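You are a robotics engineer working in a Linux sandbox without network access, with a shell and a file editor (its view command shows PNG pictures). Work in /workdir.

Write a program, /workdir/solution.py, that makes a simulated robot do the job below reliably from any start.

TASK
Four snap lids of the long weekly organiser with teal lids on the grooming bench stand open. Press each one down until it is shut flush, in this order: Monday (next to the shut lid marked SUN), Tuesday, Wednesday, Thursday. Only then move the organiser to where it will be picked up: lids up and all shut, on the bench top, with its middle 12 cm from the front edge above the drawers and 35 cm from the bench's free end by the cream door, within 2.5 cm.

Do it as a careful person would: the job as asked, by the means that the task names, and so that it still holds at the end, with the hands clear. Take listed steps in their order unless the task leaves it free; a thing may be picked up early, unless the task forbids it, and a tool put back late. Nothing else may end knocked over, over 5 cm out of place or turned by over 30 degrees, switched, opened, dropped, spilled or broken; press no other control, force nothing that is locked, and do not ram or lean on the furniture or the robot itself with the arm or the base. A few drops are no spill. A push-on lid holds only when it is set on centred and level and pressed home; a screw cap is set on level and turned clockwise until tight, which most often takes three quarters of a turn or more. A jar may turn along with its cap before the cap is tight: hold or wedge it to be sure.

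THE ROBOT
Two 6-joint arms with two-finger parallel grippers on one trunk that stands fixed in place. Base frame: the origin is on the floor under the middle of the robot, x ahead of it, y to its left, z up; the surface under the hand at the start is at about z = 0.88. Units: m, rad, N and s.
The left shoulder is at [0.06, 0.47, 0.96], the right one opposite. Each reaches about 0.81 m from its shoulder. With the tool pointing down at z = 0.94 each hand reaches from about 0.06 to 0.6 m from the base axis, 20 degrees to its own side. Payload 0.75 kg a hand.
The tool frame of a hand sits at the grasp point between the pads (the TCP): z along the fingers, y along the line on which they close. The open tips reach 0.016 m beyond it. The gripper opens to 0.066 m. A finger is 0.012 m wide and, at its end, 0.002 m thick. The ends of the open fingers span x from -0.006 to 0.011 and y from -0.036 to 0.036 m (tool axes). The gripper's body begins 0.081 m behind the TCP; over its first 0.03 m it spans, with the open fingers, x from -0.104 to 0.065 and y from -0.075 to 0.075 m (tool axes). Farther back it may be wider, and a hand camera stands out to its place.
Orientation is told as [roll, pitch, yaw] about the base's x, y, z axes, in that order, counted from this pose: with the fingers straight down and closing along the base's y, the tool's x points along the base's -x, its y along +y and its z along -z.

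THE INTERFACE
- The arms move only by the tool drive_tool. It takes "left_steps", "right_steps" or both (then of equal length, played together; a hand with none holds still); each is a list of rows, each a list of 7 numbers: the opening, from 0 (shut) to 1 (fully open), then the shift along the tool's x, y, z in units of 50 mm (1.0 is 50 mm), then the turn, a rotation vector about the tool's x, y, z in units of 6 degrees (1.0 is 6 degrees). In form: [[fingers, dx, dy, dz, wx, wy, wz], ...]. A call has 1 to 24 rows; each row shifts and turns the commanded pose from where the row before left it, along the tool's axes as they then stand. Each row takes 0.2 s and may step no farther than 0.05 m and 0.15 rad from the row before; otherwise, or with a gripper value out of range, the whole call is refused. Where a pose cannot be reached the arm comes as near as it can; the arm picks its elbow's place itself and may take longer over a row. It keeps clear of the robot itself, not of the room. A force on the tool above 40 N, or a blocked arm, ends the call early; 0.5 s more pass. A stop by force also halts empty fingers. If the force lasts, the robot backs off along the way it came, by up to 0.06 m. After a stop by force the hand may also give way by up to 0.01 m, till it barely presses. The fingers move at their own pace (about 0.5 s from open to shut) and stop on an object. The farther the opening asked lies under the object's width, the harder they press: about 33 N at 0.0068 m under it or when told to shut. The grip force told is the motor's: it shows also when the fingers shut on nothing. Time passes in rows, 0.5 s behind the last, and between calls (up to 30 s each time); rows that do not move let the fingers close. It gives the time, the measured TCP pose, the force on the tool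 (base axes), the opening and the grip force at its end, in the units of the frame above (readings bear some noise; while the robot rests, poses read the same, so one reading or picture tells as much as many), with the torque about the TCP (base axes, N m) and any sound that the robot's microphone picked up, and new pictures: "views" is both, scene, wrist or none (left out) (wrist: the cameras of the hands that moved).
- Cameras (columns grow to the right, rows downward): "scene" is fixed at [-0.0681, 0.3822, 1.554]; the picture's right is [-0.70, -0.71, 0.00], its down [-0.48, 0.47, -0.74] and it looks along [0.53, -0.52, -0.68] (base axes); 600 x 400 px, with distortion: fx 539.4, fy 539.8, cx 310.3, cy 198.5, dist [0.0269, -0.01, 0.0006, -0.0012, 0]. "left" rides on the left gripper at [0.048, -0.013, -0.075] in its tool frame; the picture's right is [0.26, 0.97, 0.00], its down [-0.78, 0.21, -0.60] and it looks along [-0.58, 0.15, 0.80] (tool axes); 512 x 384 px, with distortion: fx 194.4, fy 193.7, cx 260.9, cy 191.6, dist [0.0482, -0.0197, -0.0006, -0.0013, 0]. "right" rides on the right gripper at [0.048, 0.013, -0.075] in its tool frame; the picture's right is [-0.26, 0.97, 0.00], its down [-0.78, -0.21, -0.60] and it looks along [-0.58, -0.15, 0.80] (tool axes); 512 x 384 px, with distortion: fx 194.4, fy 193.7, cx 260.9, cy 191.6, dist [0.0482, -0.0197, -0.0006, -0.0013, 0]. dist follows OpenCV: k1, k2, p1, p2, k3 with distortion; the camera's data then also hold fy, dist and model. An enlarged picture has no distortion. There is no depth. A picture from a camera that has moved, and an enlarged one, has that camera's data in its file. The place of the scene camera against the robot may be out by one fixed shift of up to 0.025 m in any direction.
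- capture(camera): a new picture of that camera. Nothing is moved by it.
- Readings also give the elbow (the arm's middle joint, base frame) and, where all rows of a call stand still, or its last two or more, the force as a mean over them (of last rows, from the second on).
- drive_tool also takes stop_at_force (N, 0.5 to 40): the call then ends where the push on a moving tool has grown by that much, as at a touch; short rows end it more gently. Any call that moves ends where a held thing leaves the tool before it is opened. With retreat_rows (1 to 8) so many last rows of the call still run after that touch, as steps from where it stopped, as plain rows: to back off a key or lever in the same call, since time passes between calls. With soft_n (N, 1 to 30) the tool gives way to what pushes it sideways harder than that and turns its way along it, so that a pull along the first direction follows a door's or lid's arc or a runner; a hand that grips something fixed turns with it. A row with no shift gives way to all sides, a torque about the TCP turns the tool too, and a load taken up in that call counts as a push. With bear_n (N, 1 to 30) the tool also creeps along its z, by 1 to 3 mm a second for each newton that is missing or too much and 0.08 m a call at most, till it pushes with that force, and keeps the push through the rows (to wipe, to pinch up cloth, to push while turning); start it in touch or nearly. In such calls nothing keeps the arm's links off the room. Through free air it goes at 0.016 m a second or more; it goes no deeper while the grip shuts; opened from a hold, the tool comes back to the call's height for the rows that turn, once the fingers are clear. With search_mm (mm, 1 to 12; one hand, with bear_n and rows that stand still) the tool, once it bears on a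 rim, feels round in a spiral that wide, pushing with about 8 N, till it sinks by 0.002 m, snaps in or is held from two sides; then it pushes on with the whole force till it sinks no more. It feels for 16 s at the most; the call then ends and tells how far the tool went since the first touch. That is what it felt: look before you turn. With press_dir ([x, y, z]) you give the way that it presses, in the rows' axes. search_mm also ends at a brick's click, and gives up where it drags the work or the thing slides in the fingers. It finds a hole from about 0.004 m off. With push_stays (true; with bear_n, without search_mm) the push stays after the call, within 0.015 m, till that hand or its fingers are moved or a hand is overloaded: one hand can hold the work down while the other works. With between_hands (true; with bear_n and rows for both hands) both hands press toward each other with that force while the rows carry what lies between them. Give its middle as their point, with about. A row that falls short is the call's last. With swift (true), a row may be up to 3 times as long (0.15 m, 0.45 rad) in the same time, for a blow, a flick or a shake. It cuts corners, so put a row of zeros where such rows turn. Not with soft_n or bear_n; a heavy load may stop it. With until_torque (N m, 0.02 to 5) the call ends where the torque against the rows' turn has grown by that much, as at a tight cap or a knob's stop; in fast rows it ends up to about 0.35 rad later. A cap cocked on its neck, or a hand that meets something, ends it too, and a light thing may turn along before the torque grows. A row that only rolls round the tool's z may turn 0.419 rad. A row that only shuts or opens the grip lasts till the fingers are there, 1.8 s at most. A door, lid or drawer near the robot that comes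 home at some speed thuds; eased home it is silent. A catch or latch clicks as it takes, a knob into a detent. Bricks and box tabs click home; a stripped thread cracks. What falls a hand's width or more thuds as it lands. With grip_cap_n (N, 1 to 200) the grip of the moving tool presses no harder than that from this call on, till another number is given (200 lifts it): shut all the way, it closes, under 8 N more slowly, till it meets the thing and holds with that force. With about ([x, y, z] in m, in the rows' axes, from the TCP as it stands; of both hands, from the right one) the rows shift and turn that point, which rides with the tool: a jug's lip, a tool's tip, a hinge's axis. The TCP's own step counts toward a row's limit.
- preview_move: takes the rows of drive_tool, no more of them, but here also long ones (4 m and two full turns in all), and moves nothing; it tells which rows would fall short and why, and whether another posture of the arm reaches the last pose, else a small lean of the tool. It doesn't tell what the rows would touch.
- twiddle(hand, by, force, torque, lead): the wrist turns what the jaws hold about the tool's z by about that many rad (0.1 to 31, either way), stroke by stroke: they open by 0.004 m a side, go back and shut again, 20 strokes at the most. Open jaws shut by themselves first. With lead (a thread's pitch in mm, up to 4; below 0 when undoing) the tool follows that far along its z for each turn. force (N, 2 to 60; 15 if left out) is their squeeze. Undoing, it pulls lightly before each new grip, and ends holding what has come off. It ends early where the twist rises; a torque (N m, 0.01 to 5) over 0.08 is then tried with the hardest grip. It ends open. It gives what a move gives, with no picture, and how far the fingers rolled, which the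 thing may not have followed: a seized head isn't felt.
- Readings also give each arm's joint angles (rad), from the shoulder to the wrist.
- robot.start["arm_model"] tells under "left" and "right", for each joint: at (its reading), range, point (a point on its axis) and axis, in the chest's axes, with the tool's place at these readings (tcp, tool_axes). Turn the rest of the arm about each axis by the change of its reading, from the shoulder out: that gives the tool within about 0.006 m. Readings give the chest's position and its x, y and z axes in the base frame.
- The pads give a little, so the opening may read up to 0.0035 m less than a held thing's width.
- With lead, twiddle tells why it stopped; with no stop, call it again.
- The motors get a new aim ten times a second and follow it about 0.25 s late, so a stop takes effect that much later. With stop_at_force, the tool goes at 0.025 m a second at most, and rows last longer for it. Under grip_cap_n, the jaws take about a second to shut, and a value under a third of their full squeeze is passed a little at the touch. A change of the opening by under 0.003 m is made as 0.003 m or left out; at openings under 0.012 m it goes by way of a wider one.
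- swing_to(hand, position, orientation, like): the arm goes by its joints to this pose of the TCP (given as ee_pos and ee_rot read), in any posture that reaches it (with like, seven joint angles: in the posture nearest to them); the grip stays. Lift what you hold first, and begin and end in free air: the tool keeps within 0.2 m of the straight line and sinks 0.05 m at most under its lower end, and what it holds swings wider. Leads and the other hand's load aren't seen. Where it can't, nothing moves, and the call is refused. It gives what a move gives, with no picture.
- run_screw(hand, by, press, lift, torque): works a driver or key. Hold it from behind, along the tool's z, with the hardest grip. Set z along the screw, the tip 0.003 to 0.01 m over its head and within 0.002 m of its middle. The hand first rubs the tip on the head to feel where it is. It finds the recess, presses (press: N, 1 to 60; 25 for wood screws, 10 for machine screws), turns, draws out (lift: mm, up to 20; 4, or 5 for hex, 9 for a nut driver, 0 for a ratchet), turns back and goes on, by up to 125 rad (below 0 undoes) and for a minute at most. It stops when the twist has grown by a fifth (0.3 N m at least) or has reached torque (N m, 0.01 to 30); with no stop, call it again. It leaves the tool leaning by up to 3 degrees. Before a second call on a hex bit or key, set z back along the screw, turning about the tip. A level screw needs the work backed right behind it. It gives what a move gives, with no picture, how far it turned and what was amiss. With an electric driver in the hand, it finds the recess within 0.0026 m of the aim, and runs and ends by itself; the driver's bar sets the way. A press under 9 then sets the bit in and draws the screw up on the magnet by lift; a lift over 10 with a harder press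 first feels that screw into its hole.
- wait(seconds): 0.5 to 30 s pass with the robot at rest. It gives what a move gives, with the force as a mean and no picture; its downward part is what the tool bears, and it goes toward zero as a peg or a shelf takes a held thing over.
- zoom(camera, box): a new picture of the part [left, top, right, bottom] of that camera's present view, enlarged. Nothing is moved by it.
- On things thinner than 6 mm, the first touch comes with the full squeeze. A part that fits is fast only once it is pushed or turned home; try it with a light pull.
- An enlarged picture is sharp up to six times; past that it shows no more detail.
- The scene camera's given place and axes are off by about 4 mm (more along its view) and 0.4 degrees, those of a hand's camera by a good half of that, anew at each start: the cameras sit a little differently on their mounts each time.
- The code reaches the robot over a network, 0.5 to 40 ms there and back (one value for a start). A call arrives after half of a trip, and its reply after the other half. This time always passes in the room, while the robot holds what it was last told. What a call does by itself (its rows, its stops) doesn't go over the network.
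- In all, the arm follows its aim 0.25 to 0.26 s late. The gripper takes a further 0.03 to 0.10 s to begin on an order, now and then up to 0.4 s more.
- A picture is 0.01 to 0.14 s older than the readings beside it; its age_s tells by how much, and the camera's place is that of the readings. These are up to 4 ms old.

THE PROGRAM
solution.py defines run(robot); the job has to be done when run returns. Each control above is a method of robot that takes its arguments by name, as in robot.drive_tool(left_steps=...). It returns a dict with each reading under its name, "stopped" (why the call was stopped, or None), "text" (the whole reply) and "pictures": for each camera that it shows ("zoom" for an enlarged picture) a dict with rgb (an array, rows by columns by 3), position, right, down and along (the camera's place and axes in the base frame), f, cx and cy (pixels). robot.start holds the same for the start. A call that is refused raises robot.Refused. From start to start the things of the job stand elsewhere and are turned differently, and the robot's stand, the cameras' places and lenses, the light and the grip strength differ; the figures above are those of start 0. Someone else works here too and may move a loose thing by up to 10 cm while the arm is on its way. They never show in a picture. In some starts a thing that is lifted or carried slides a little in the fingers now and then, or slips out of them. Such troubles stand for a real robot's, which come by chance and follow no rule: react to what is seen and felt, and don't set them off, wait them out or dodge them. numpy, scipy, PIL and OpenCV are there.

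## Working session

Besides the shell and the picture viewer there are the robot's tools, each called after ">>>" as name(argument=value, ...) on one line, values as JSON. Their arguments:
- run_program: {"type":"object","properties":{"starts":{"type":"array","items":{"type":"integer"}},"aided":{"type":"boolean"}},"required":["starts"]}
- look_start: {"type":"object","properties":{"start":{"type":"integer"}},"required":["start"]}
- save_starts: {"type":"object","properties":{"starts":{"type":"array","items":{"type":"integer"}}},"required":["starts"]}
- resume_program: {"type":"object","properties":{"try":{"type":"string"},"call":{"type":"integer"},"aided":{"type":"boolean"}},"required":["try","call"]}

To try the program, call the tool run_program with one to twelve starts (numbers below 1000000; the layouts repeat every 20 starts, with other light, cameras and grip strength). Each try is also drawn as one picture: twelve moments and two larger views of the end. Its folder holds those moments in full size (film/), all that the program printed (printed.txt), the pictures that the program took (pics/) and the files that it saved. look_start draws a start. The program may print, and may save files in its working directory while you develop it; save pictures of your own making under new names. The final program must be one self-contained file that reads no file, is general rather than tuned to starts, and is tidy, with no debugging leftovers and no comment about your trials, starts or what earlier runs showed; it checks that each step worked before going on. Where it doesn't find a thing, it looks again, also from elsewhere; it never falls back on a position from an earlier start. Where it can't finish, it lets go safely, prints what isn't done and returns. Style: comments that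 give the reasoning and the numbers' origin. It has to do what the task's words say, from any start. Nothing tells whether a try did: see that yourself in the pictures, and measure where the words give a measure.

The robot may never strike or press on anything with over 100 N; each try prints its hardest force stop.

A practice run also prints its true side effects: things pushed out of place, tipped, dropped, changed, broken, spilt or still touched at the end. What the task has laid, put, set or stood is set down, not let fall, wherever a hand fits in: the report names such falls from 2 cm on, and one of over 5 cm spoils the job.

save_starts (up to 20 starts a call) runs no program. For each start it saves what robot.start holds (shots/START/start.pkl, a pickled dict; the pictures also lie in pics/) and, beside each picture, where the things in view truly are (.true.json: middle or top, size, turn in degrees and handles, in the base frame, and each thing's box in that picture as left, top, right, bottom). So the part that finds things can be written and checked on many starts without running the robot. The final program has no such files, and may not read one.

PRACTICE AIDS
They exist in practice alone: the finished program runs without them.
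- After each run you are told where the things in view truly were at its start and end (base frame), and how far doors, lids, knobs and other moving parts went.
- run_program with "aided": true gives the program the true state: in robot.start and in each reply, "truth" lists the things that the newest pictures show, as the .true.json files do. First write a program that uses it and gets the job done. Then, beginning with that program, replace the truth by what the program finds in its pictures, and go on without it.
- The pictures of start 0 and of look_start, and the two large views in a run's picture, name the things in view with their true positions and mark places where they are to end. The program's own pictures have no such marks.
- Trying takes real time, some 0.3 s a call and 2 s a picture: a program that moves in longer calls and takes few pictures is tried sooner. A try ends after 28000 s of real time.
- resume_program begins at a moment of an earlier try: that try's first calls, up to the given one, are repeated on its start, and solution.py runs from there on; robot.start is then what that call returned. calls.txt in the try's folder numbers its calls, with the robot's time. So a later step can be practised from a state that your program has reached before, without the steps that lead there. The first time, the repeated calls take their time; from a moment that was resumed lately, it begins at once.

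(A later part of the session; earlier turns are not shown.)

```bash
cd /workdir && wc -l main.py && sed -n 1,420p main.py
```

```text
841 main.py
"""Shut the four open lids of the weekly pill organiser, then carry it to its place.

The organiser is found by fitting a model of its seven lids to their teal outline. The
scene camera gives its rough place and its true heading; the hand's own camera gives its
place relative to the fingertips, whatever the error of the arm's readings. Each lid is
folded down with the shut fingertips and pressed until it clicks. The goal is measured
from the bench's corner, as the right hand's camera sees it from above.

Units: metres, radians and newtons, in the base frame unless said otherwise.
"""
import collections
import itertools

import cv2
import numpy as np
from scipy import ndimage, optimize
from scipy.spatial.transform import Rotation

# From the task.
BENCH_Z = 0.88
FROM_FRONT_EDGE, FROM_FREE_END, TOLERANCE = 0.12, 0.35, 0.025
DAYS = ["Sunday", "Monday", "Tuesday", "Wednesday", "Thursday", "Friday", "Saturday"]
TO_SHUT = [1, 2, 3, 4]

# The organiser's measures. Its own axes: x toward the hinges, y toward Sunday, z up from
# the middle of its underside. A lid's axes: from the hinge outward, toward Sunday, out of its top.
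PITCH = 0.032
HINGE = np.array([0.0225, 0.0, 0.023])
LID_CORNERS = np.array(list(itertools.product((0.0008, 0.051), (-0.0148, 0.0148), (-0.0004, 0.002))))
LIDS_AS_LEFT = np.radians([0, 75, 75, 75, 75, 0, 0])
GRIP_POINT = np.array([-0.003, 0.0, 0.007])  # mid-width with the lids' 6 mm tabs; tips clear of the bench
GRIP_OPENING = (0.040, 0.057)                # it is 0.050 wide with the tabs, and the pads give a little
FLUSH = np.radians(2.8)                      # a lid that only lies on its catch stands at 4.5 degrees

# The hand, in tool axes.
DOWN = np.diag([-1.0, 1.0, -1.0])
TIP = np.array([0.0035, 0.0, 0.016])
CAMERA = np.array([0.048, 0.0, -0.075])
# Cross-sections of one finger: z, the span in x, and the thickness from its pad outward.
FINGER = [(0.016, (-0.002, 0.010), 0.002), (-0.034, (-0.020, 0.021), 0.023), (-0.050, (-0.027, 0.031), 0.027)]
UP = np.array([0.0, 0.0, 1.0])


class GiveUp(Exception):
    """The job cannot be finished; the message says what stands in the way."""


def turn(vector):
    return cv2.Rodrigues(np.asarray(vector, float))[0]


def turn_of(matrix):
    return Rotation.from_matrix(matrix).as_rotvec()


def about(axis, angle):
    return turn(np.eye(3)["xyz".index(axis)] * angle)


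def squared_up(axes):
    """The rotation nearest to a matrix of rounded axes."""
    u, _, vt = np.linalg.svd(np.array(axes, float))
    return u @ vt


def wrapped(angle):
    return (angle + np.pi) % (2 * np.pi) - np.pi


class Arm:
    """One arm, steered by its fingertips, with its joints' sag and friction fed forward."""

    JOINTS = [0, 1, 3, 4, 5, 6]  # the third of the seven readings is a dummy

    def __init__(self, robot, side):
        self.robot, self.side = robot, side
        self.sign = 1 if side == "left" else -1
        model, chest = robot.start["arm_model"][side], np.array(robot.start["chest position"])
        self.zero = np.array(model["at"])[self.JOINTS]
        self.limits = np.array(model["range"])[self.JOINTS]
        self.points = np.array(model["point"])[self.JOINTS] + chest
        self.axes = np.array(model["axis"])[self.JOINTS]
        self.axes /= np.linalg.norm(self.axes, axis=1)[:, None]
        self.tcp, self.tool = np.array(model["tcp"]) + chest, squared_up(model["tool_axes"]).T
        self.wrist_to_tcp = np.linalg.norm(self.tcp - self.points[4])
        # A joint rests behind its aim by a sag plus a friction band against its last motion.
        # These are typical values (sag, band); a Kalman filter adapts them after each free move.
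        self.lag = np.array([[0, 3], [-12, 14], [2, 7], [0, 2], [0, 3], [0, 3]]) * 1e-3
        self.lag_cov = np.array([np.diag([sd, sd / 2]) ** 2 for sd in np.array([5, 12, 8, 8, 8, 5]) * 1e-3])
        self.skew = np.zeros(3)  # turn about the fingertips from the hand as read to the true hand
        self.fingers, self.clicks, self.parked = 1.0, 0, False
        self.read(robot.start)
        self.aim = self.q.copy()

    def forward(self, q):
        """TCP place, tool axes and Jacobian at the joint angles q."""
        rot, shift, points, axes = np.eye(3), np.zeros(3), [], []
        for point, axis, angle in zip(self.points, self.axes, q - self.zero):
            points.append(rot @ point + shift)
            axes.append(rot @ axis)
            rot = rot @ turn(axis * angle)
            shift = points[-1] - rot @ point
        tcp = rot @ self.tcp + shift
        return tcp, rot @ self.tool, np.vstack([np.cross(axes, tcp - np.array(points)).T, np.transpose(axes)])

    def inverse(self, tcp, rot, q):
        """The joint angles nearest to q that give this pose."""
        for _ in range(60):
            now, now_rot, jac = self.forward(q)
            error = np.r_[tcp - now, turn_of(rot @ now_rot.T)]
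            if np.abs(error).max() < 1e-6:
                break
            step = np.linalg.solve(jac.T @ jac + 1e-5 * np.eye(6), jac.T @ error)
            q = q + step * min(1, 0.3 / np.abs(step).max())
        return q

    def posture(self, tip, rot):
        """Elbow-up joint angles for a pose, with the wrist's roll nearest to its middle."""
        out = tip - 0.2 * rot[:, 2] - self.points[1]
        q = np.array([-self.sign * np.arctan2(out[1], out[0]), 0.3, 1.2, 0, 1.3, 0])
        _, near, jac = self.forward(q)
        across = near.T @ rot[:, 0]
        q[5] = np.arctan2(across[1], across[0]) * np.sign(jac[3:, 5] @ near[:, 2])
        return self.inverse(tip - rot @ TIP, rot, q)

    def strain(self, poses):
        """Cost of holding these (tip, axes) poses; infinite if one is out of reach.

        Shoulder to wrist is 0.606 at full stretch. Toward that, friction reads as a large
        force and small errors of the joints grow, so more than 0.555 is avoided.
        """
        stretch = max(np.linalg.norm(tip - rot @ (TIP + self.wrist_to_tcp * UP) - self.points[1]) for tip, rot in poses)
        if stretch > 0.595:
            return np.inf
        for tip, rot in poses:
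            q = self.posture(tip, rot)
            if (q < self.limits[:, 0] + 0.1).any() or (q > self.limits[:, 1] - 0.1).any():
                return np.inf
        return 600 * max(0.0, stretch - 0.555)

    def read(self, reply):
        self.reply = reply
        self.tcp_now = np.array(reply[self.side + "_ee_pos"])
        self.rot_read = Rotation.from_euler("xyz", reply[self.side + "_ee_rot"]).as_matrix() @ DOWN
        self.q = self.inverse(self.tcp_now, self.rot_read, np.array(reply[self.side + "_joint angles"])[self.JOINTS])
        self.tip = self.tcp_now + self.rot_read @ TIP
        self.force = np.array(reply[self.side + "_contact_force"])
        self.opening = reply[self.side + "_opening"]

    def send(self, aims, **options):
        """Drive through a list of joint aims. False if the robot stopped or fell short."""
        rows, (place, rot, _) = [], self.forward(self.aim)
        for aim in aims:
            target, target_rot, _ = self.forward(aim)
            shift, twist = target - place, turn_of(rot.T @ target_rot)
            count = int(max(np.linalg.norm(shift) / 0.045, np.linalg.norm(twist) / 0.14)) + 1
            for _ in range(count):
                rows.append(np.r_[self.fingers, rot.T @ shift / count / 0.05, np.degrees(twist) / count / 6].tolist())
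                rot = rot @ turn(twist / count)
            place = target
        for first in range(0, len(rows), 24):
            self.read(self.robot.drive_tool(**{self.side + "_steps": rows[first:first + 24]}, **options))
            self.clicks += "click" in self.reply["text"]
            if self.reply["stopped"] or "out of reach" in self.reply["text"]:
                # The robot now aims at about where the arm is; the sag has to be learnt afresh.
                self.aim = self.q.copy()
                self.lag_cov[:, 0, 0] += 0.01 ** 2
                return False
        self.aim = aims[-1]
        return True

    def holding(self):
        return self.fingers == 0 and GRIP_OPENING[0] < self.opening < GRIP_OPENING[1]

    def hold(self, rows=1, **options):
        return self.send([self.aim] * rows, **options)

    def move(self, tips, rot, step=0.02, learn=True):
        """Take the fingertips along straight lines to the true tool axes rot, step per row.

        learn says that the error left at the end is the joints' own: nothing is touched there.
        """
        rot = turn(-self.skew) @ rot
        start, start_rot = self.tip, self.rot_read
        q, reached, aim, way, aims = self.q, self.q.copy(), self.aim, np.zeros(6), []
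        for tip in np.atleast_2d(tips):
            twist = turn_of(start_rot.T @ rot)
            count = int(max(np.linalg.norm(tip - start) / step, np.linalg.norm(twist) / 0.08)) + 1
            for part in np.arange(1, count + 1) / count:
                here = start_rot @ turn(twist * part)
                q = self.inverse(start + (tip - start) * part - here @ TIP, here, q)
                moves = np.abs(q - reached) > 0.002  # less is within the readings' rounding
                way[moves], reached[moves] = np.sign(q - reached)[moves], q[moves]
                aim = np.where(moves, q + self.lag[:, 0] + way * self.lag[:, 1], aim)
                aims.append(aim)
            start, start_rot = tip, rot
        done = self.send(aims)
        if done and learn:
            self.learn(way)
        return done

    def nudge(self, shift):
        """Shift the aim only; against something solid this adds about 3 N for each 4 mm."""
        place, rot, _ = self.forward(self.aim)
        return self.send([self.inverse(place + shift, rot, self.aim)])

    def learn(self, way):
        for joint in np.flatnonzero(way):
            h, cov = np.array([1, way[joint]]), self.lag_cov[joint] + np.diag([0.002, 0.0005]) ** 2
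            gain = cov @ h / (h @ cov @ h + 0.002 ** 2)
            self.lag[joint] += gain * (self.aim[joint] - self.q[joint] - h @ self.lag[joint])
            self.lag_cov[joint] = cov - np.outer(gain, h @ cov)

    def rise(self, height):
        """Straight up, until the fingertips are this far over the bench."""
        if self.tip[2] < BENCH_Z + height - 0.005:
            self.move(np.r_[self.tip[:2], BENCH_Z + height], turn(self.skew) @ self.rot_read, step=0.015)

    def travel(self, tip, rot, learn=True):
        """To a pose in free air, over the tops of open lids (0.073); far ones go by the joints."""
        self.parked = False
        for pace in (0.1, 0.05, 0.03):
            self.rise(min(0.11, tip[2] - BENCH_Z))
            goal = self.posture(tip, turn(-self.skew) @ rot)
            if np.abs(goal - self.q).max() > 0.45:
                goal = goal + self.lag[:, 0] + np.sign(goal - self.q) * self.lag[:, 1]
                count = int(np.abs(goal - self.aim).max() / pace) + 1
                if not self.send(list(np.linspace(self.aim, goal, count + 1)[1:])):
                    continue
            if self.move(tip, rot, step=pace / 4, learn=learn):
                return
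        raise GiveUp(f"the {self.side} arm is stopped on its way")

    def park(self):
        """Out to its own side, in front of its shoulder, clear of the work and of the cameras."""
        if not self.parked:
            # The lag differs with the posture, and only that over the bench matters.
            self.travel(np.array([0.28, 0.52 * self.sign, BENCH_Z + 0.2]), DOWN, learn=False)
            self.parked = True


class Organiser:
    """An estimate of the organiser, with the skew of the camera that it was seen through."""

    def __init__(self, place, yaw, lids, skew=(0, 0, 0)):
        self.place, self.yaw = np.array(place, float), float(yaw)
        self.lids, self.skew = np.array(lids, float), np.array(skew, float)
        self.axes = about("z", self.yaw)

    def shifted(self, shift=0.0, angle=0.0):
        return Organiser(self.place + shift, self.yaw + angle, self.lids, self.skew)

    def point(self, own):
        return self.place + np.asarray(own) @ self.axes.T

    def on_lid(self, day, local):
        """Points given in a lid's axes."""
        cos, sin = np.cos(self.lids[day]), np.sin(self.lids[day])
        out, side, top = np.moveaxis(local, -1, 0)
        return self.point(HINGE + np.stack([top * sin - out * cos, side + PITCH * (3 - day), out * sin + top * cos], -1))

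    def by_hinge(self, day, ahead, up):
        """A point in a lid's mid-plane, so far in front of its hinge and over it."""
        return self.point(HINGE + [-ahead, PITCH * (3 - day), up])


class View:
    """One picture, in which the organiser and the bench's corner can be measured."""

    def __init__(self, picture, arm=None):
        self.axes = squared_up([picture["right"], picture["down"], picture["along"]])
        self.eye = np.array(picture["position"], float)
        self.focal = np.array([picture["f"], picture.get("fy", picture["f"])], float)
        self.centre = np.array([picture["cx"], picture["cy"]], float)
        self.dist = np.array(picture.get("dist", np.zeros(5)), float)
        # A hand reads up to 6 degrees and some mm wrong; the scene camera 0.4 degrees and 25 mm.
        self.pivot, self.skew = (arm.tip, arm.skew) if arm else (self.eye, np.zeros(3))
        self.tilt_sd, self.height_sd = (np.radians(3), 0.01) if arm else (np.radians(0.4), 0.02)
        self.free = np.ones(picture["rgb"].shape[:2], np.uint8)
        if arm:
            self.blank_fingers(arm)

        # The bench is the palest large thing in view: it sets white, whatever the light and cast.
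        image = cv2.GaussianBlur(picture["rgb"].astype(np.float32), (0, 0), 0.7)
        grey = image.mean(2)
        pale = (grey >= np.percentile(grey, 75)) & (np.ptp(image, axis=2) < 0.3 * grey)
        white = np.median(image[pale], 0) if pale.any() else np.float32(255)
        red, green, blue = np.moveaxis(image / white, 2, 0)
        self.light = (red + green + blue) / 3
        self.teal = np.minimum(green, 1.1 * blue) - red
        self.shade = 0.7 * red - (green + blue) / 2  # about alike on lids, their letters and glare; high in a gap
        # The lids have under half as much red as green; the cabinets and the toothbrush have more.
        self.lid_pixels = (self.teal > 0.33 * green + 0.04) & (blue < 1.3 * green) & (self.free > 0)
        plain = (self.teal < 0.08) & (self.light > 0.3) & (self.free > 0)  # dark may be an arm in front
        self.vote = (self.lid_pixels - 0.7 * plain).astype(np.float32)

    def blank_fingers(self, arm):
        for side in (-1, 1):
            own = [(x, side * (arm.opening / 2 + y), z) for z, xs, thick in FINGER for x in xs for y in (0, thick)]
            pixels = self.project(arm.tcp_now + np.array(own) @ arm.rot_read.T, np.zeros(3))
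            cv2.fillConvexPoly(self.free, cv2.convexHull(pixels.astype(np.int32)), 0)
        self.free = cv2.erode(self.free, np.ones((9, 9), np.uint8))

    def project(self, points, skew):
        cam = (self.pivot + (points - self.pivot) @ turn(skew) - self.eye) @ self.axes.T
        x, y = np.moveaxis(cam[..., :2] / np.maximum(cam[..., 2:], 0.005), -1, 0)
        r2 = np.minimum(x * x + y * y, 2.9)  # the lens model holds only out to the picture's corners
        k1, k2, p1, p2, k3 = self.dist
        gain = 1 + r2 * (k1 + r2 * (k2 + r2 * k3))
        bent = [x * gain + 2 * p1 * x * y + p2 * (r2 + 2 * x * x), y * gain + 2 * p2 * x * y + p1 * (r2 + 2 * y * y)]
        return np.stack(bent, -1) * self.focal + self.centre

    def on_level(self, pixels, z, skew):
        """Where the downward rays through these pixels meet the level z."""
        normal = (pixels - self.centre) / self.focal
        flat = cv2.undistortPoints(normal[:, None], np.eye(3), self.dist)[:, 0]
        rays = np.c_[flat, np.ones(len(flat))] @ self.axes @ turn(skew).T
        rays = rays[rays[:, 2] < -0.15]
        eye = self.pivot + turn(skew) @ (self.eye - self.pivot)
        return eye + rays * ((z - eye[2]) / rays[:, 2:])

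    @staticmethod
    def sample(image, pixels):
        return ndimage.map_coordinates(image, [pixels[..., 1], pixels[..., 0]], order=1, cval=0)

    def lid_shapes(self, box):
        return self.project(np.array([box.on_lid(day, LID_CORNERS) for day in range(7)]), box.skew)

    def paint(self, shapes):
        canvas = np.zeros_like(self.free)
        for shape in np.clip(shapes, -3000, 3000):
            cv2.fillConvexPoly(canvas, cv2.convexHull((shape * 16).astype(np.int32)), 1, shift=4)
        return canvas

    def overlap(self, box):
        """Teal pixels that the model's lids cover, less plain ones."""
        canvas = self.paint(self.lid_shapes(box))
        return cv2.mean(self.vote, canvas)[0] * cv2.countNonZero(canvas)

    def guesses(self, lids):
        """Rough poses from the largest teal patches within the arms' range, either way round."""
        count, labels = cv2.connectedComponents(cv2.dilate(self.lid_pixels.astype(np.uint8), np.ones((13, 13))))
        patches = []
        for label in range(1, count):
            pixels = np.argwhere((labels == label) & self.lid_pixels)[:, ::-1]
            points = self.on_level(pixels, BENCH_Z + HINGE[2], self.skew)[:, :2] if len(pixels) > 60 else []
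            if len(points) > 60 and np.linalg.norm(np.median(points, 0) - [0.4, 0]) < 0.6:
                patches.append(points)
        patches.sort(key=len, reverse=True)
        near = [patch for patch in patches[:4] if np.linalg.norm(patch.mean(0) - patches[0].mean(0)) < 0.2]
        for points in patches[:2] + ([np.vstack(near)] if len(near) > 1 else []):
            middle, size, angle = cv2.minAreaRect(points.astype(np.float32))
            yaw = np.radians(angle) + (np.pi / 2 if size[0] > size[1] else 0)
            for flip in (0, np.pi):
                yield Organiser([*middle, BENCH_Z], wrapped(yaw + flip), lids, self.skew)

    def climb(self, box):
        """Hill-climb the overlap. The first step is one lid wide, to get out of a fit one lid off."""
        score = self.overlap(box)
        for step in PITCH / np.array([1, 2, 4, 8, 16]):
            for _ in range(6):
                ways = [box.axes[:, 0], box.axes[:, 1]]
                if step < 0.01:
                    ways.append((box.place - self.eye) / np.linalg.norm(box.place - self.eye))
                tries = [box.shifted(sign * step * way) for way in ways for sign in (-1, 1)]
                tries += [box.shifted(angle=sign * step * 8) for sign in (-1, 1)]
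                scores = [self.overlap(one) for one in tries]
                if max(scores) <= score:
                    break
                box, score = tries[int(np.argmax(scores))], max(scores)
        return box, score

    def swing_lids(self, box):
        """Give a lid another angle where that fits better by an eighth of a lid's area."""
        margin = cv2.countNonZero(self.paint(self.lid_shapes(box))) / 7 / 8
        for day in range(7):
            angles, scores = np.r_[box.lids[day], np.radians(np.arange(0, 121, 5))], []
            for angle in angles:
                box.lids[day] = angle
                scores.append(self.overlap(box))
            scores[0] += margin
            box.lids[day] = angles[int(np.argmax(scores))]

    def outline(self, box):
        """Points on the model's outline that are in view: lid, place on it, pixel, outward normal."""
        shapes, found = self.lid_shapes(box), []
        for day, shape in enumerate(shapes):
            hull = cv2.convexHull(shape.astype(np.float32), returnPoints=False)[:, 0]
            for i, j in zip(hull, np.roll(hull, 1)):
                length = np.linalg.norm(shape[j] - shape[i])
                if length > 5:
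                    normal = (shape[j] - shape[i])[::-1] * [1, -1] / length
                    normal *= np.sign(normal @ (shape[i] - shape.mean(0)))
                    for part in np.linspace(0.15, 0.85, int(np.clip(length / 4, 3, 12))):
                        found.append([day, *(LID_CORNERS[i] * (1 - part) + LID_CORNERS[j] * part), *normal])
        found = np.reshape(found, (-1, 6))
        days, local, normals = found[:, 0].astype(int), found[:, 1:4], found[:, 4:]
        pixels = self.project(box.on_lid(days, local), box.skew)
        lids = cv2.morphologyEx(self.paint(shapes), cv2.MORPH_CLOSE, np.ones((5, 5)))
        keep = np.all([self.sample(lids, pixels + out * normals) == 0 for out in (2.5, 6)]
                      + [self.sample(self.free, pixels + out * normals) > 0 for out in (-4, 4)], 0)
        return days[keep], local[keep], pixels[keep], normals[keep]

    def edges(self, pixels, normals, reach):
        """Where the teal ends along each normal, within reach pixels, and whether it does."""
        steps = np.arange(-reach - 1.5, reach + 1.6, 0.5)
        lines = pixels[:, None] + steps[None, :, None] * normals[:, None]
        teal, steps = self.sample(self.teal, lines), steps[3:-3]
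        drop = (teal[:, :-6] - teal[:, 6:]) * (self.sample(self.free, lines)[:, 6:] > 0)
        drop = ndimage.gaussian_filter1d(drop, 1, axis=1)
        best = np.argmax(drop * (1 - 0.4 * np.abs(steps) / reach), 1)
        peak = drop[np.arange(len(best)), best]
        weight = (np.abs(np.arange(len(steps)) - best[:, None]) <= 3) * np.maximum(drop - 0.6 * peak[:, None], 0)
        return pixels + ((weight @ steps) / (weight.sum(1) + 1e-9))[:, None] * normals, peak > 0.04

    def refine(self, box, lid_sd, tilt_sd=None):
        """Fit pose, camera tilt and lid angles to the outline. None if the picture doesn't bear it out."""
        def pack(one):
            return np.r_[one.place, one.yaw, one.skew[:2], one.lids]
```

```bash
cd /workdir && sed -n 420,900p main.py
```

```text
        def unpack(v):
            return Organiser(v[:3], v[3], v[6:], [v[4], v[5], self.skew[2]])

        def misfit(v):
            one = unpack(v)
            off = ((self.project(one.on_lid(days, local), one.skew) - seen) * normals).sum(1)
            return np.r_[off * found, (v - prior) / spread]

        prior = pack(Organiser([*box.place[:2], BENCH_Z], box.yaw, box.lids, self.skew))
        spread = np.r_[1, 1, self.height_sd, 10, np.full(2, tilt_sd or self.tilt_sd), np.full(7, lid_sd)]
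        for reach in (10, 6, 4, 3):
            days, local, pixels, normals = self.outline(box)
            if len(days) < 25:
                return None
            seen, found = self.edges(pixels, normals, reach)
            fit = optimize.least_squares(misfit, pack(box), loss="soft_l1", f_scale=reach / 6, max_nfev=15,
                                         x_scale=np.r_[np.full(3, 0.1), np.ones(10)])
            box = unpack(fit.x)
        support = np.sum(found & (np.abs(fit.fun[:len(days)]) < 1.5))
        upright = abs(box.place[2] - BENCH_Z) < 0.035 and np.linalg.norm(box.skew[:2]) < np.radians(13)
        return box if upright and support >= max(25, 0.7 * len(days)) else None

    def find(self, last=None, with_lids=False):
        """The organiser, wherever it is in this picture, or None."""
        lids = LIDS_AS_LEFT if last is None else last.lids
        starts = list(self.guesses(lids))
        if last is not None:
            if lids.max() < 0.3:  # all shut, it looks the same either way round
                starts = [start for start in starts if np.cos(start.yaw - last.yaw) > 0]
            starts.append(Organiser(last.place, last.yaw, lids, self.skew))
        if not starts:
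            return None
        rough, _ = max(map(self.climb, starts), key=lambda result: result[1])
        box = self.refine(rough, lid_sd=0.003)
        if with_lids:
            box = box or rough
            self.swing_lids(box)
            box = self.refine(box, lid_sd=np.where(np.isin(range(7), TO_SHUT), 0.04, 0.003))
        if box:
            box.lids[box.lids < FLUSH] = 0.0
        return box

    def bench_edge(self, box, outward, length):
        """Pixels on the line where, going outward from the organiser, the pale top first ends.

        None unless they span this length.
        """
        out, side = np.meshgrid(np.arange(0, 0.6, 0.002), np.arange(-0.5, 0.5, 0.004))
        pixels = self.project(box.place + out[..., None] * outward + side[..., None] * np.cross(UP, outward), box.skew)
        light, free = self.sample(self.light, pixels), self.sample(self.free, pixels) > 0
        own = self.sample(cv2.dilate(self.paint(self.lid_shapes(box)), np.ones((21, 21))), pixels) > 0
        # Speckles and shadows take less than a fifth of the light within 12 mm; the floor takes more.
        inside, outside = np.roll(light, 3, 1), np.roll(light, -3, 1)
        inside[:, :3] = light[:, :3]
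        step = (outside < 0.8 * inside) & (inside > 0.6)
        first = np.argmax(~own & (step | (light < 0.5) | ~free), 1)[:, None]
        # The edge is the steepest fall within the next 12 mm; a darker thing may follow right behind it.
        line, span = np.arange(len(first))[:, None], np.minimum(first + np.arange(7), out.shape[1] - 1)
        good = (step & np.roll(~own, 1, 1))[line, first][:, 0] & free[line, span].all(1)
        drop = -np.gradient(light, axis=1)[line, span]
        weight = np.maximum(drop - 0.6 * drop.max(1, keepdims=True), 0)[..., None] + 1e-9
        points = (np.dstack([pixels, out, side])[line, span] * weight).sum(1)[good] / weight.sum(1)[good]
        # Things on the bench end some lines early: keep the largest set of points in a row.
        best = np.zeros(len(points), bool)
        for slope in np.arange(-0.35, 0.35, 0.005):
            offsets = points[:, 2] + slope * points[:, 3]
            best = max([best, *(np.abs(offsets - offsets[:, None]) < 0.002)], key=np.sum)
        return points[best, :2] if best.sum() >= 15 and np.ptp(points[best, 3]) > length else None

    def gaps(self, box):
        """The gaps between the shut lids that are in view: lid, place on it, and the pixel where it shows."""
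        out, across = np.meshgrid(np.linspace(0.010, 0.044, 9), np.linspace(-0.006, 0.006, 25), indexing="ij")
        patch, found = np.dstack([out, PITCH / 2 + across, np.full_like(out, 0.002)]), []
        for day in range(1, 7):
            pixels = self.project(box.on_lid(day, patch), box.skew)
            clear = self.sample(self.free, pixels).all(1)
            if clear.sum() >= 3:
                shade = np.median(self.sample(self.shade, pixels[clear]), 0)
                shade -= np.linspace(shade[:3].mean(), shade[-3:].mean(), len(shade))
                weight = np.maximum(shade - 0.4 * shade.max(), 0) + 1e-9
                found.append([day, *patch[clear].mean((0, 1)), *weight @ pixels[clear].mean(0) / weight.sum()])
        found = np.reshape(found, (-1, 6))
        return found[:, 0].astype(int), found[:, 1:4], found[:, 4:]

    def bench_corner(self, box, least_gaps):
        """The organiser, the corner of the front edge and the free end, and the bench's heading; or None.

        The row of lids is the ruler: its gaps give the scale and the camera's tilt along it. It is
        too narrow to give the tilt across it; that comes from making the two edges square.
        """
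        def unpack(v):
            return Organiser(v[:3], v[3], box.lids, [v[4], v[5], box.skew[2]])

        def off_edges(v):
            """How far the edges' points lie from the corner, across each edge."""
            return np.concatenate([((self.on_level(pixels, v[2], unpack(v).skew) - [*v[6:8], 0]) @ about("z", v[8]))[:, axis]
                                   for axis, pixels in enumerate(edges)])

        def off_gaps(v):
            """How many pixels the gaps lie from the model's, along the row."""
            return (self.project(unpack(v).on_lid(days, local), unpack(v).skew) - seen) @ row / np.linalg.norm(row)

        def misfit(v):
            """Each part over its error: 3 px for a lid's corner, 0.2 px for a gap, 2 mm for an edge's point."""
            return np.r_[(self.lid_shapes(unpack(v)) - shapes).ravel() / 3, off_gaps(v) / 0.2, off_edges(v) / 0.002,
                         (v[4:6] - self.skew[:2]) / self.tilt_sd]

        edges = [self.bench_edge(box, np.array([-1, 0, 0]), 0.16), self.bench_edge(box, np.array([0, 1, 0]), 0.07)]
        days, local, seen = self.gaps(box)
        if any(edge is None for edge in edges) or len(days) < least_gaps:
            return None
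        shapes, row = self.lid_shapes(box), seen[0] - seen[-1]
        fit = optimize.least_squares(misfit, np.r_[box.place, box.yaw, box.skew[:2], box.place[:2], 0]).x
        if off_edges(fit).std() > 0.002 or off_gaps(fit).std() > 0.2 or np.linalg.norm(fit[4:6]) > np.radians(11):
            return None
        return unpack(fit), np.r_[fit[6:8], fit[2]], fit[8]


class Job:
    def __init__(self, robot):
        self.robot = robot
        self.left, self.right = Arm(robot, "left"), Arm(robot, "right")
        self.arm = None         # the one that is at work
        self.box = None         # the latest estimate of the organiser
        self.calibrated = None  # the arm and tool axes for which the heading's skew is known
        self.shut, self.placed = set(), False
        self.grip_shifts = collections.deque([0.0, 0.03, -0.03])  # along the organiser; the first is in use

    # ----- looking -----

    def use(self, arm):
        (self.right if arm is self.left else self.left).park()
        self.arm = arm

    def search(self):
        """Find the organiser anew: by the scene camera with the arms aside, then by each hand's."""
        for arm in (self.arm, self.left, self.right):
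            if arm:
                arm.park()
        self.calibrated = None
        box = View(self.robot.capture(camera="scene")["pictures"]["scene"]).find(self.box)
        for x, y in itertools.product((0.30, 0.22), (-0.12, 0.12, -0.35, 0.3)):
            if box:
                break
            arm = self.left if y > 0 else self.right
            self.use(arm)
            arm.fingers = 0.0
            arm.travel(np.array([x, y, BENCH_Z + 0.2]), about("y", -0.45) @ DOWN)
            arm.hold(views="wrist")
            box = View(arm.reply["pictures"][arm.side], arm).find(self.box, with_lids=True)
        if not box:
            raise GiveUp("the organiser is not to be seen standing on the bench")
        self.box = box

    def look(self, arm, tip, rot, with_lids=False):
        """Measure the organiser from this pose. The view, or None if it had to be searched for.

        One hand's picture cannot tell a turned hand from a turned organiser. So for each new
        attitude of the hand, the heading is taken from the scene camera, or, if that is blocked
        and the organiser has stayed put, from the last look.
        """
        self.use(arm)
        arm.travel(tip, rot)
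        known = self.calibrated and self.calibrated[0] is arm and np.linalg.norm(turn_of(self.calibrated[1].T @ rot)) < 0.2
        arm.hold(views="wrist" if known else "both")
        pictures = arm.reply["pictures"]
        view = View(pictures[arm.side], arm)
        box = view.find(self.box, with_lids)
        if box and not known:
            seen, box = box, None
            for reference in (View(pictures["scene"]).find(seen), self.box):
                if reference and not box and np.linalg.norm((reference.place - seen.place)[:2]) < 0.05:
                    error = wrapped(reference.yaw - seen.yaw)
                    if abs(error + arm.skew[2]) < np.radians(13):
                        swing = about("z", error)
                        box = Organiser(arm.tip + swing @ (seen.place - arm.tip), reference.yaw, seen.lids,
                                        turn_of(swing @ turn(seen.skew)))
                        self.calibrated = arm, rot
        if not box:
            self.search()
            return None
        self.box, arm.skew = box, box.skew
        return view

    def settle(self, plan, slack, with_lids=False):
        """Look from plan()'s pose until that pose lies within slack of where the look was taken."""
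        back = 0.0  # after a miss, the next look is from farther off
        for _ in range(9):
            arm, tip, rot = plan()
            if not self.look(arm, tip - back * rot[:, 2], rot, with_lids):
                back = min(back + 0.015, 0.045)
                continue
            arm_now, tip, rot = plan()
            turned = np.linalg.norm(turn_of(turn(arm.skew) @ arm.rot_read @ rot.T))
            if arm_now is arm and np.linalg.norm(tip - back * rot[:, 2] - arm.tip) < slack and turned < 0.2:
                return arm, rot
        raise GiveUp("the organiser cannot be pinned down")

    # ----- the lids -----

    def lid_stance(self, day):
        """The arm, the place to look from and the tool axes for shutting this lid.

        The shut fingers are a wedge of about 22 degrees a side. Leaning it 30 degrees over the
        organiser's front keeps it off the next open lid and adds reach. It may lean more, or
        sideways (best over the shut lids on Sunday's side), where the arms need that.
        """
        box, options = self.box, []
        for arm, lean, side in itertools.product((self.left, self.right), range(20, 56, 5), (0, 10, 20, -8)):
            rot = box.axes @ about("x", np.radians(-side)) @ about("y", np.radians(-lean)) @ DOWN
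            # From here the organiser fills the half of the picture that the fingers leave free.
            lookout = box.by_hinge(day, 0.025, 0) - rot @ [0.035, 0, 0.10]
            cost = abs(lean - 30) + (0.5 * side if side >= 0 else -1.5 * side) + (0 if arm is self.arm else 6)
            options.append((cost, arm, lookout, rot))
        best = (np.inf,)
        for cost, arm, lookout, rot in sorted(options, key=lambda option: option[0]):
            if cost < best[0]:
                cost += arm.strain([(tip, rot) for tip in (lookout, box.by_hinge(day, -0.012, 0.07))])
                best = min(best, (cost, arm, lookout, rot), key=lambda option: option[0])
        if best[0] == np.inf:
            raise GiveUp(f"neither hand reaches {DAYS[day]}'s lid")
        best[1].fingers = 0.0
        return best[1:]

    def fold(self, arm, rot, day, lever):
        """Bring the fingertips in behind the lid and fold it down along an arc about its hinge.

        They end lever from the hinge: near the catch, but inside the front wall (0.044), so nothing tips.
        """
        def arc(radius, angle):
            return self.box.by_hinge(day, radius * np.cos(angle), radius * np.sin(angle) + 0.002)

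        # Start about 12 mm behind the lid and so high that only the wedge's narrow end passes its neighbour.
        angle = self.box.lids[day]
        behind = arc(0.042 + 0.02 * max(0, np.arccos(-rot[2, 2]) - 0.52), angle + 0.52)
        if not arm.move([np.r_[behind[:2], self.box.by_hinge(day, 0, 0.07)[2]]], rot):
            return False
        # A last look before the touch: the organiser may have been moved meanwhile.
        arm.hold(views="wrist")
        near = View(arm.reply["pictures"][arm.side], arm).refine(self.box, lid_sd=0.003, tilt_sd=0.003)
        if angle > 0.8 and (not near or np.linalg.norm(near.place - self.box.place) > 0.012):
            return False
        path = [arc(0.036, a) for a in np.arange(angle, 0.35, -0.25)] + [arc(lever, 0.3)]
        return (arm.move(behind, rot, step=0.01) and arm.move(path, rot, step=0.008)
                and arm.move(arc(lever, 0), rot, step=0.005, learn=False))

    def press(self, arm, clicks):
        """Press ever harder until the catch clicks, short of the 40 N that stop the arm."""
        spot = arm.tip
        for _ in range(20):
            if arm.clicks > clicks or arm.force[2] > 35:
                break
            drift = np.r_[(arm.tip - spot)[:2], 0]  # the arm yields outward and would drag the organiser
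            if not arm.nudge(-(0.004 if arm.force[2] < 27 else 0.002) * UP - 0.7 * drift):
                break

    def shut_lid(self, day):
        clicked, pressed = day in self.shut, 0
        self.shut.discard(day)
        for _ in range(8):
            arm, rot = self.settle(lambda: self.lid_stance(day), 0.02, with_lids=True)
            if self.box.lids[day] == 0 and (clicked or pressed > 1):
                self.shut.add(day)
                print(f"{DAYS[day]} is shut")
                return
            clicks = arm.clicks
            if self.fold(arm, rot, day, 0.042 if pressed else 0.038):
                self.press(arm, clicks)
                clicked, pressed = arm.clicks > clicks, pressed + 1
                self.box.lids[day] = 0.0
            arm.rise(0.11)
        raise GiveUp(f"{DAYS[day]}'s lid does not stay shut")

    # ----- the carry -----

    @staticmethod
    def straddling(arm, yaw, lean):
        """Tool axes with the fingers across the organiser, leaning from the arm's side, camera uppermost."""
        return about("z", yaw) @ about("x", -arm.sign * np.radians(lean)) @ about("z", arm.sign * np.pi / 2) @ DOWN

    def find_goal(self):
        """The goal, the bench's heading, and whether they are sure; from views of the organiser and both edges.

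        At 45 degrees' lean the right hand's camera looks down and a little toward the free end,
        and sees the organiser between the open fingers. Organiser and goal are measured in the
        same picture, so the arm's error drops out. A shadow's rim may pass for an edge, but it
        moves with the arm: two views have to agree. Failing that, or with the organiser half hidden,
        a rough measure does for one carry, as the goal is measured again after each.
        """
        arm, rot, shifts = self.right, self.straddling(self.right, 0, 45), []
        # The camera's place from the organiser; the first two have it and the front edge between the fingers.
        lookouts = [(-0.05, 0.03, 0.32), (-0.05, 0.04, 0.29), (-0.035, 0.035, 0.31),
                    (-0.06, 0.0, 0.28), (-0.015, 0.05, 0.31), (-0.035, 0.08, 0.35)]
        for least_gaps, offset in itertools.product((6, 2), lookouts):
            tip = np.r_[self.box.place[:2], BENCH_Z] + offset + rot @ (TIP - CAMERA)
            for _ in range(15):
                if arm.strain([(tip, rot)]) > 12:
                    tip = tip - [0.004, 0.015, 0]
            arm.fingers = 1.0
            view = self.look(arm, tip, rot)
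            found = view and view.bench_corner(self.box, least_gaps)
            if found:
                self.box, corner, heading = found
                arm.skew = self.box.skew
                shifts.append(corner + about("z", heading) @ [FROM_FRONT_EDGE, -FROM_FREE_END, 0] - self.box.place)
                alike = [shift for shift in shifts if np.linalg.norm(shift - shifts[-1]) < 0.01]
                if len(alike) > 1 and least_gaps == 6:
                    return self.box.place + np.mean(alike, 0), heading, True
        if not shifts:
            raise GiveUp("the bench's front edge and free end cannot be made out")
        return self.box.place + np.median(shifts, 0), heading, False

    def grip_stance(self, goal, heading):
        """Arm, grip point (organiser's axes), lean and drop-off place; short of the goal only if need be.

        A lean of 20 degrees gives the camera a good view; past 30 the gripper's body nears the bench.
        """
        box, best = self.box, (np.inf,)
        for share, arm, lean, off in itertools.product((1, 0.7, 0.4), (self.right, self.left), (20, 25, 30), (0, 0.025)):
            cost = 200 * (1 - share) + 0.4 * (lean - 20) + 500 * off + (0 if arm is self.arm else 6)
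            if cost < best[0]:
                grip = GRIP_POINT + [0, arm.sign * off + self.grip_shifts[0], 0]
                drop = box.place + share * (goal - box.place)
                ends = ((box.point(grip), box.yaw), (drop + about("z", heading) @ grip, heading))
                cost += arm.strain([(tip + 0.06 * UP, self.straddling(arm, yaw, lean)) for tip, yaw in ends])
                best = min(best, (cost, arm, grip, lean, drop), key=lambda option: option[0])
        if best[0] == np.inf:
            raise GiveUp("neither hand reaches the organiser")
        return best[1:]

    def carry(self, goal, heading):
        """One try at carrying the organiser, only 10 mm over the bench so that a slip does no harm."""
        def hover():
            arm, grip, lean, _ = self.grip_stance(goal, heading)
            arm.fingers = 1.0
            return arm, self.box.point(grip) + 0.06 * UP, self.straddling(arm, self.box.yaw, lean)

        surveyed = self.box.place
        arm, rot = self.settle(hover, 0.01)
        if np.linalg.norm((self.box.place - surveyed)[:2]) < 0.015:
            goal = goal + self.box.place - surveyed  # it hasn't moved: the readings' error has changed
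        _, grip, lean, drop = self.grip_stance(goal, heading)
        tip = self.box.point(grip)
        if (arm.move(tip + 0.035 * UP, rot, step=0.008) and arm.move(tip, rot, step=0.005, learn=False)
                and arm.tip[2] < tip[2] + 0.007):
            arm.fingers = 0.0
            arm.hold(7, grip_cap_n=15)  # ample for so light a box, gentle on its plastic
        if not arm.holding():
            self.grip_shifts.rotate(-1)  # something may lie in a finger's way
        else:
            end, end_rot = np.r_[(drop + about("z", heading) @ grip)[:2], tip[2]], self.straddling(arm, heading, lean)
            # First toward the front edge, away from the things behind it, then along the edge.
            inward = about("z", heading)[:, 0]
            bend = tip + inward * ((end - tip) @ inward)
            for place, axes, step in ((tip, rot, 0.004), (bend, end_rot, 0.008), (end, end_rot, 0.01)):
                if not (arm.move(place + 0.01 * UP, axes, step=step) and arm.holding()):
                    break
            self.box = Organiser(self.box.place + np.r_[(arm.tip - tip)[:2], 0], heading, self.box.lids)
            self.calibrated = None
            if arm.holding():
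                self.set_down(arm, tip[2])
        self.let_go(arm)

    @staticmethod
    def set_down(arm, level):
        """Lower it to the level where it was taken, or until the hand sinks no more: it may have slid."""
        arm.move(np.r_[arm.tip[:2], level + 0.002], turn(arm.skew) @ arm.rot_read, step=0.003, learn=False)
        for _ in range(4):
            height = arm.tip[2]
            if height > level + 0.008 or not arm.nudge(-0.003 * UP) or arm.tip[2] > height - 0.001:
                break

    @staticmethod
    def let_go(arm):
        arm.fingers = 1.0
        arm.hold(4)
        arm.rise(0.07)

    # ----- the whole job -----

    def check_lids(self):
        """Seen from the front, a lid that is not flush shows as a step in the row."""
        self.settle(lambda: self.lid_stance(3), 0.03, with_lids=True)
        for day in np.flatnonzero(self.box.lids):
            self.shut_lid(day)

    def work(self):
        self.box = View(self.robot.start["pictures"]["scene"]).find()
        if not self.box:
            self.search()
        for day in TO_SHUT:
            self.shut_lid(day)
        for _ in range(7):
            goal, heading, sure = self.find_goal()
            miss = np.linalg.norm((self.box.place - goal)[:2])
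            self.placed = sure and miss < TOLERANCE / 2  # the other half is for the error of measuring
            if self.placed:
                print(f"the organiser stands {1000 * miss:.0f} mm from its place, all lids shut")
                return
            self.carry(goal, heading)
            self.check_lids()
        raise GiveUp("the organiser does not come to stand at its place")

    def undone(self):
        lids = [f"shutting {DAYS[day]}" for day in TO_SHUT if day not in self.shut]
        return ", ".join(lids + ([] if self.placed else ["moving the organiser"])) or "nothing"


def run(robot):
    job = Job(robot)
    try:
        job.work()
    except (GiveUp, robot.Refused) as trouble:
        print(f"stopped: {trouble}; not done: {job.undone()}")
    try:
        if job.arm:
            if job.arm.holding():
                job.let_go(job.arm)
            job.arm.park()
    except (GiveUp, robot.Refused) as trouble:
        print(f"the hand is not parked: {trouble}")
```

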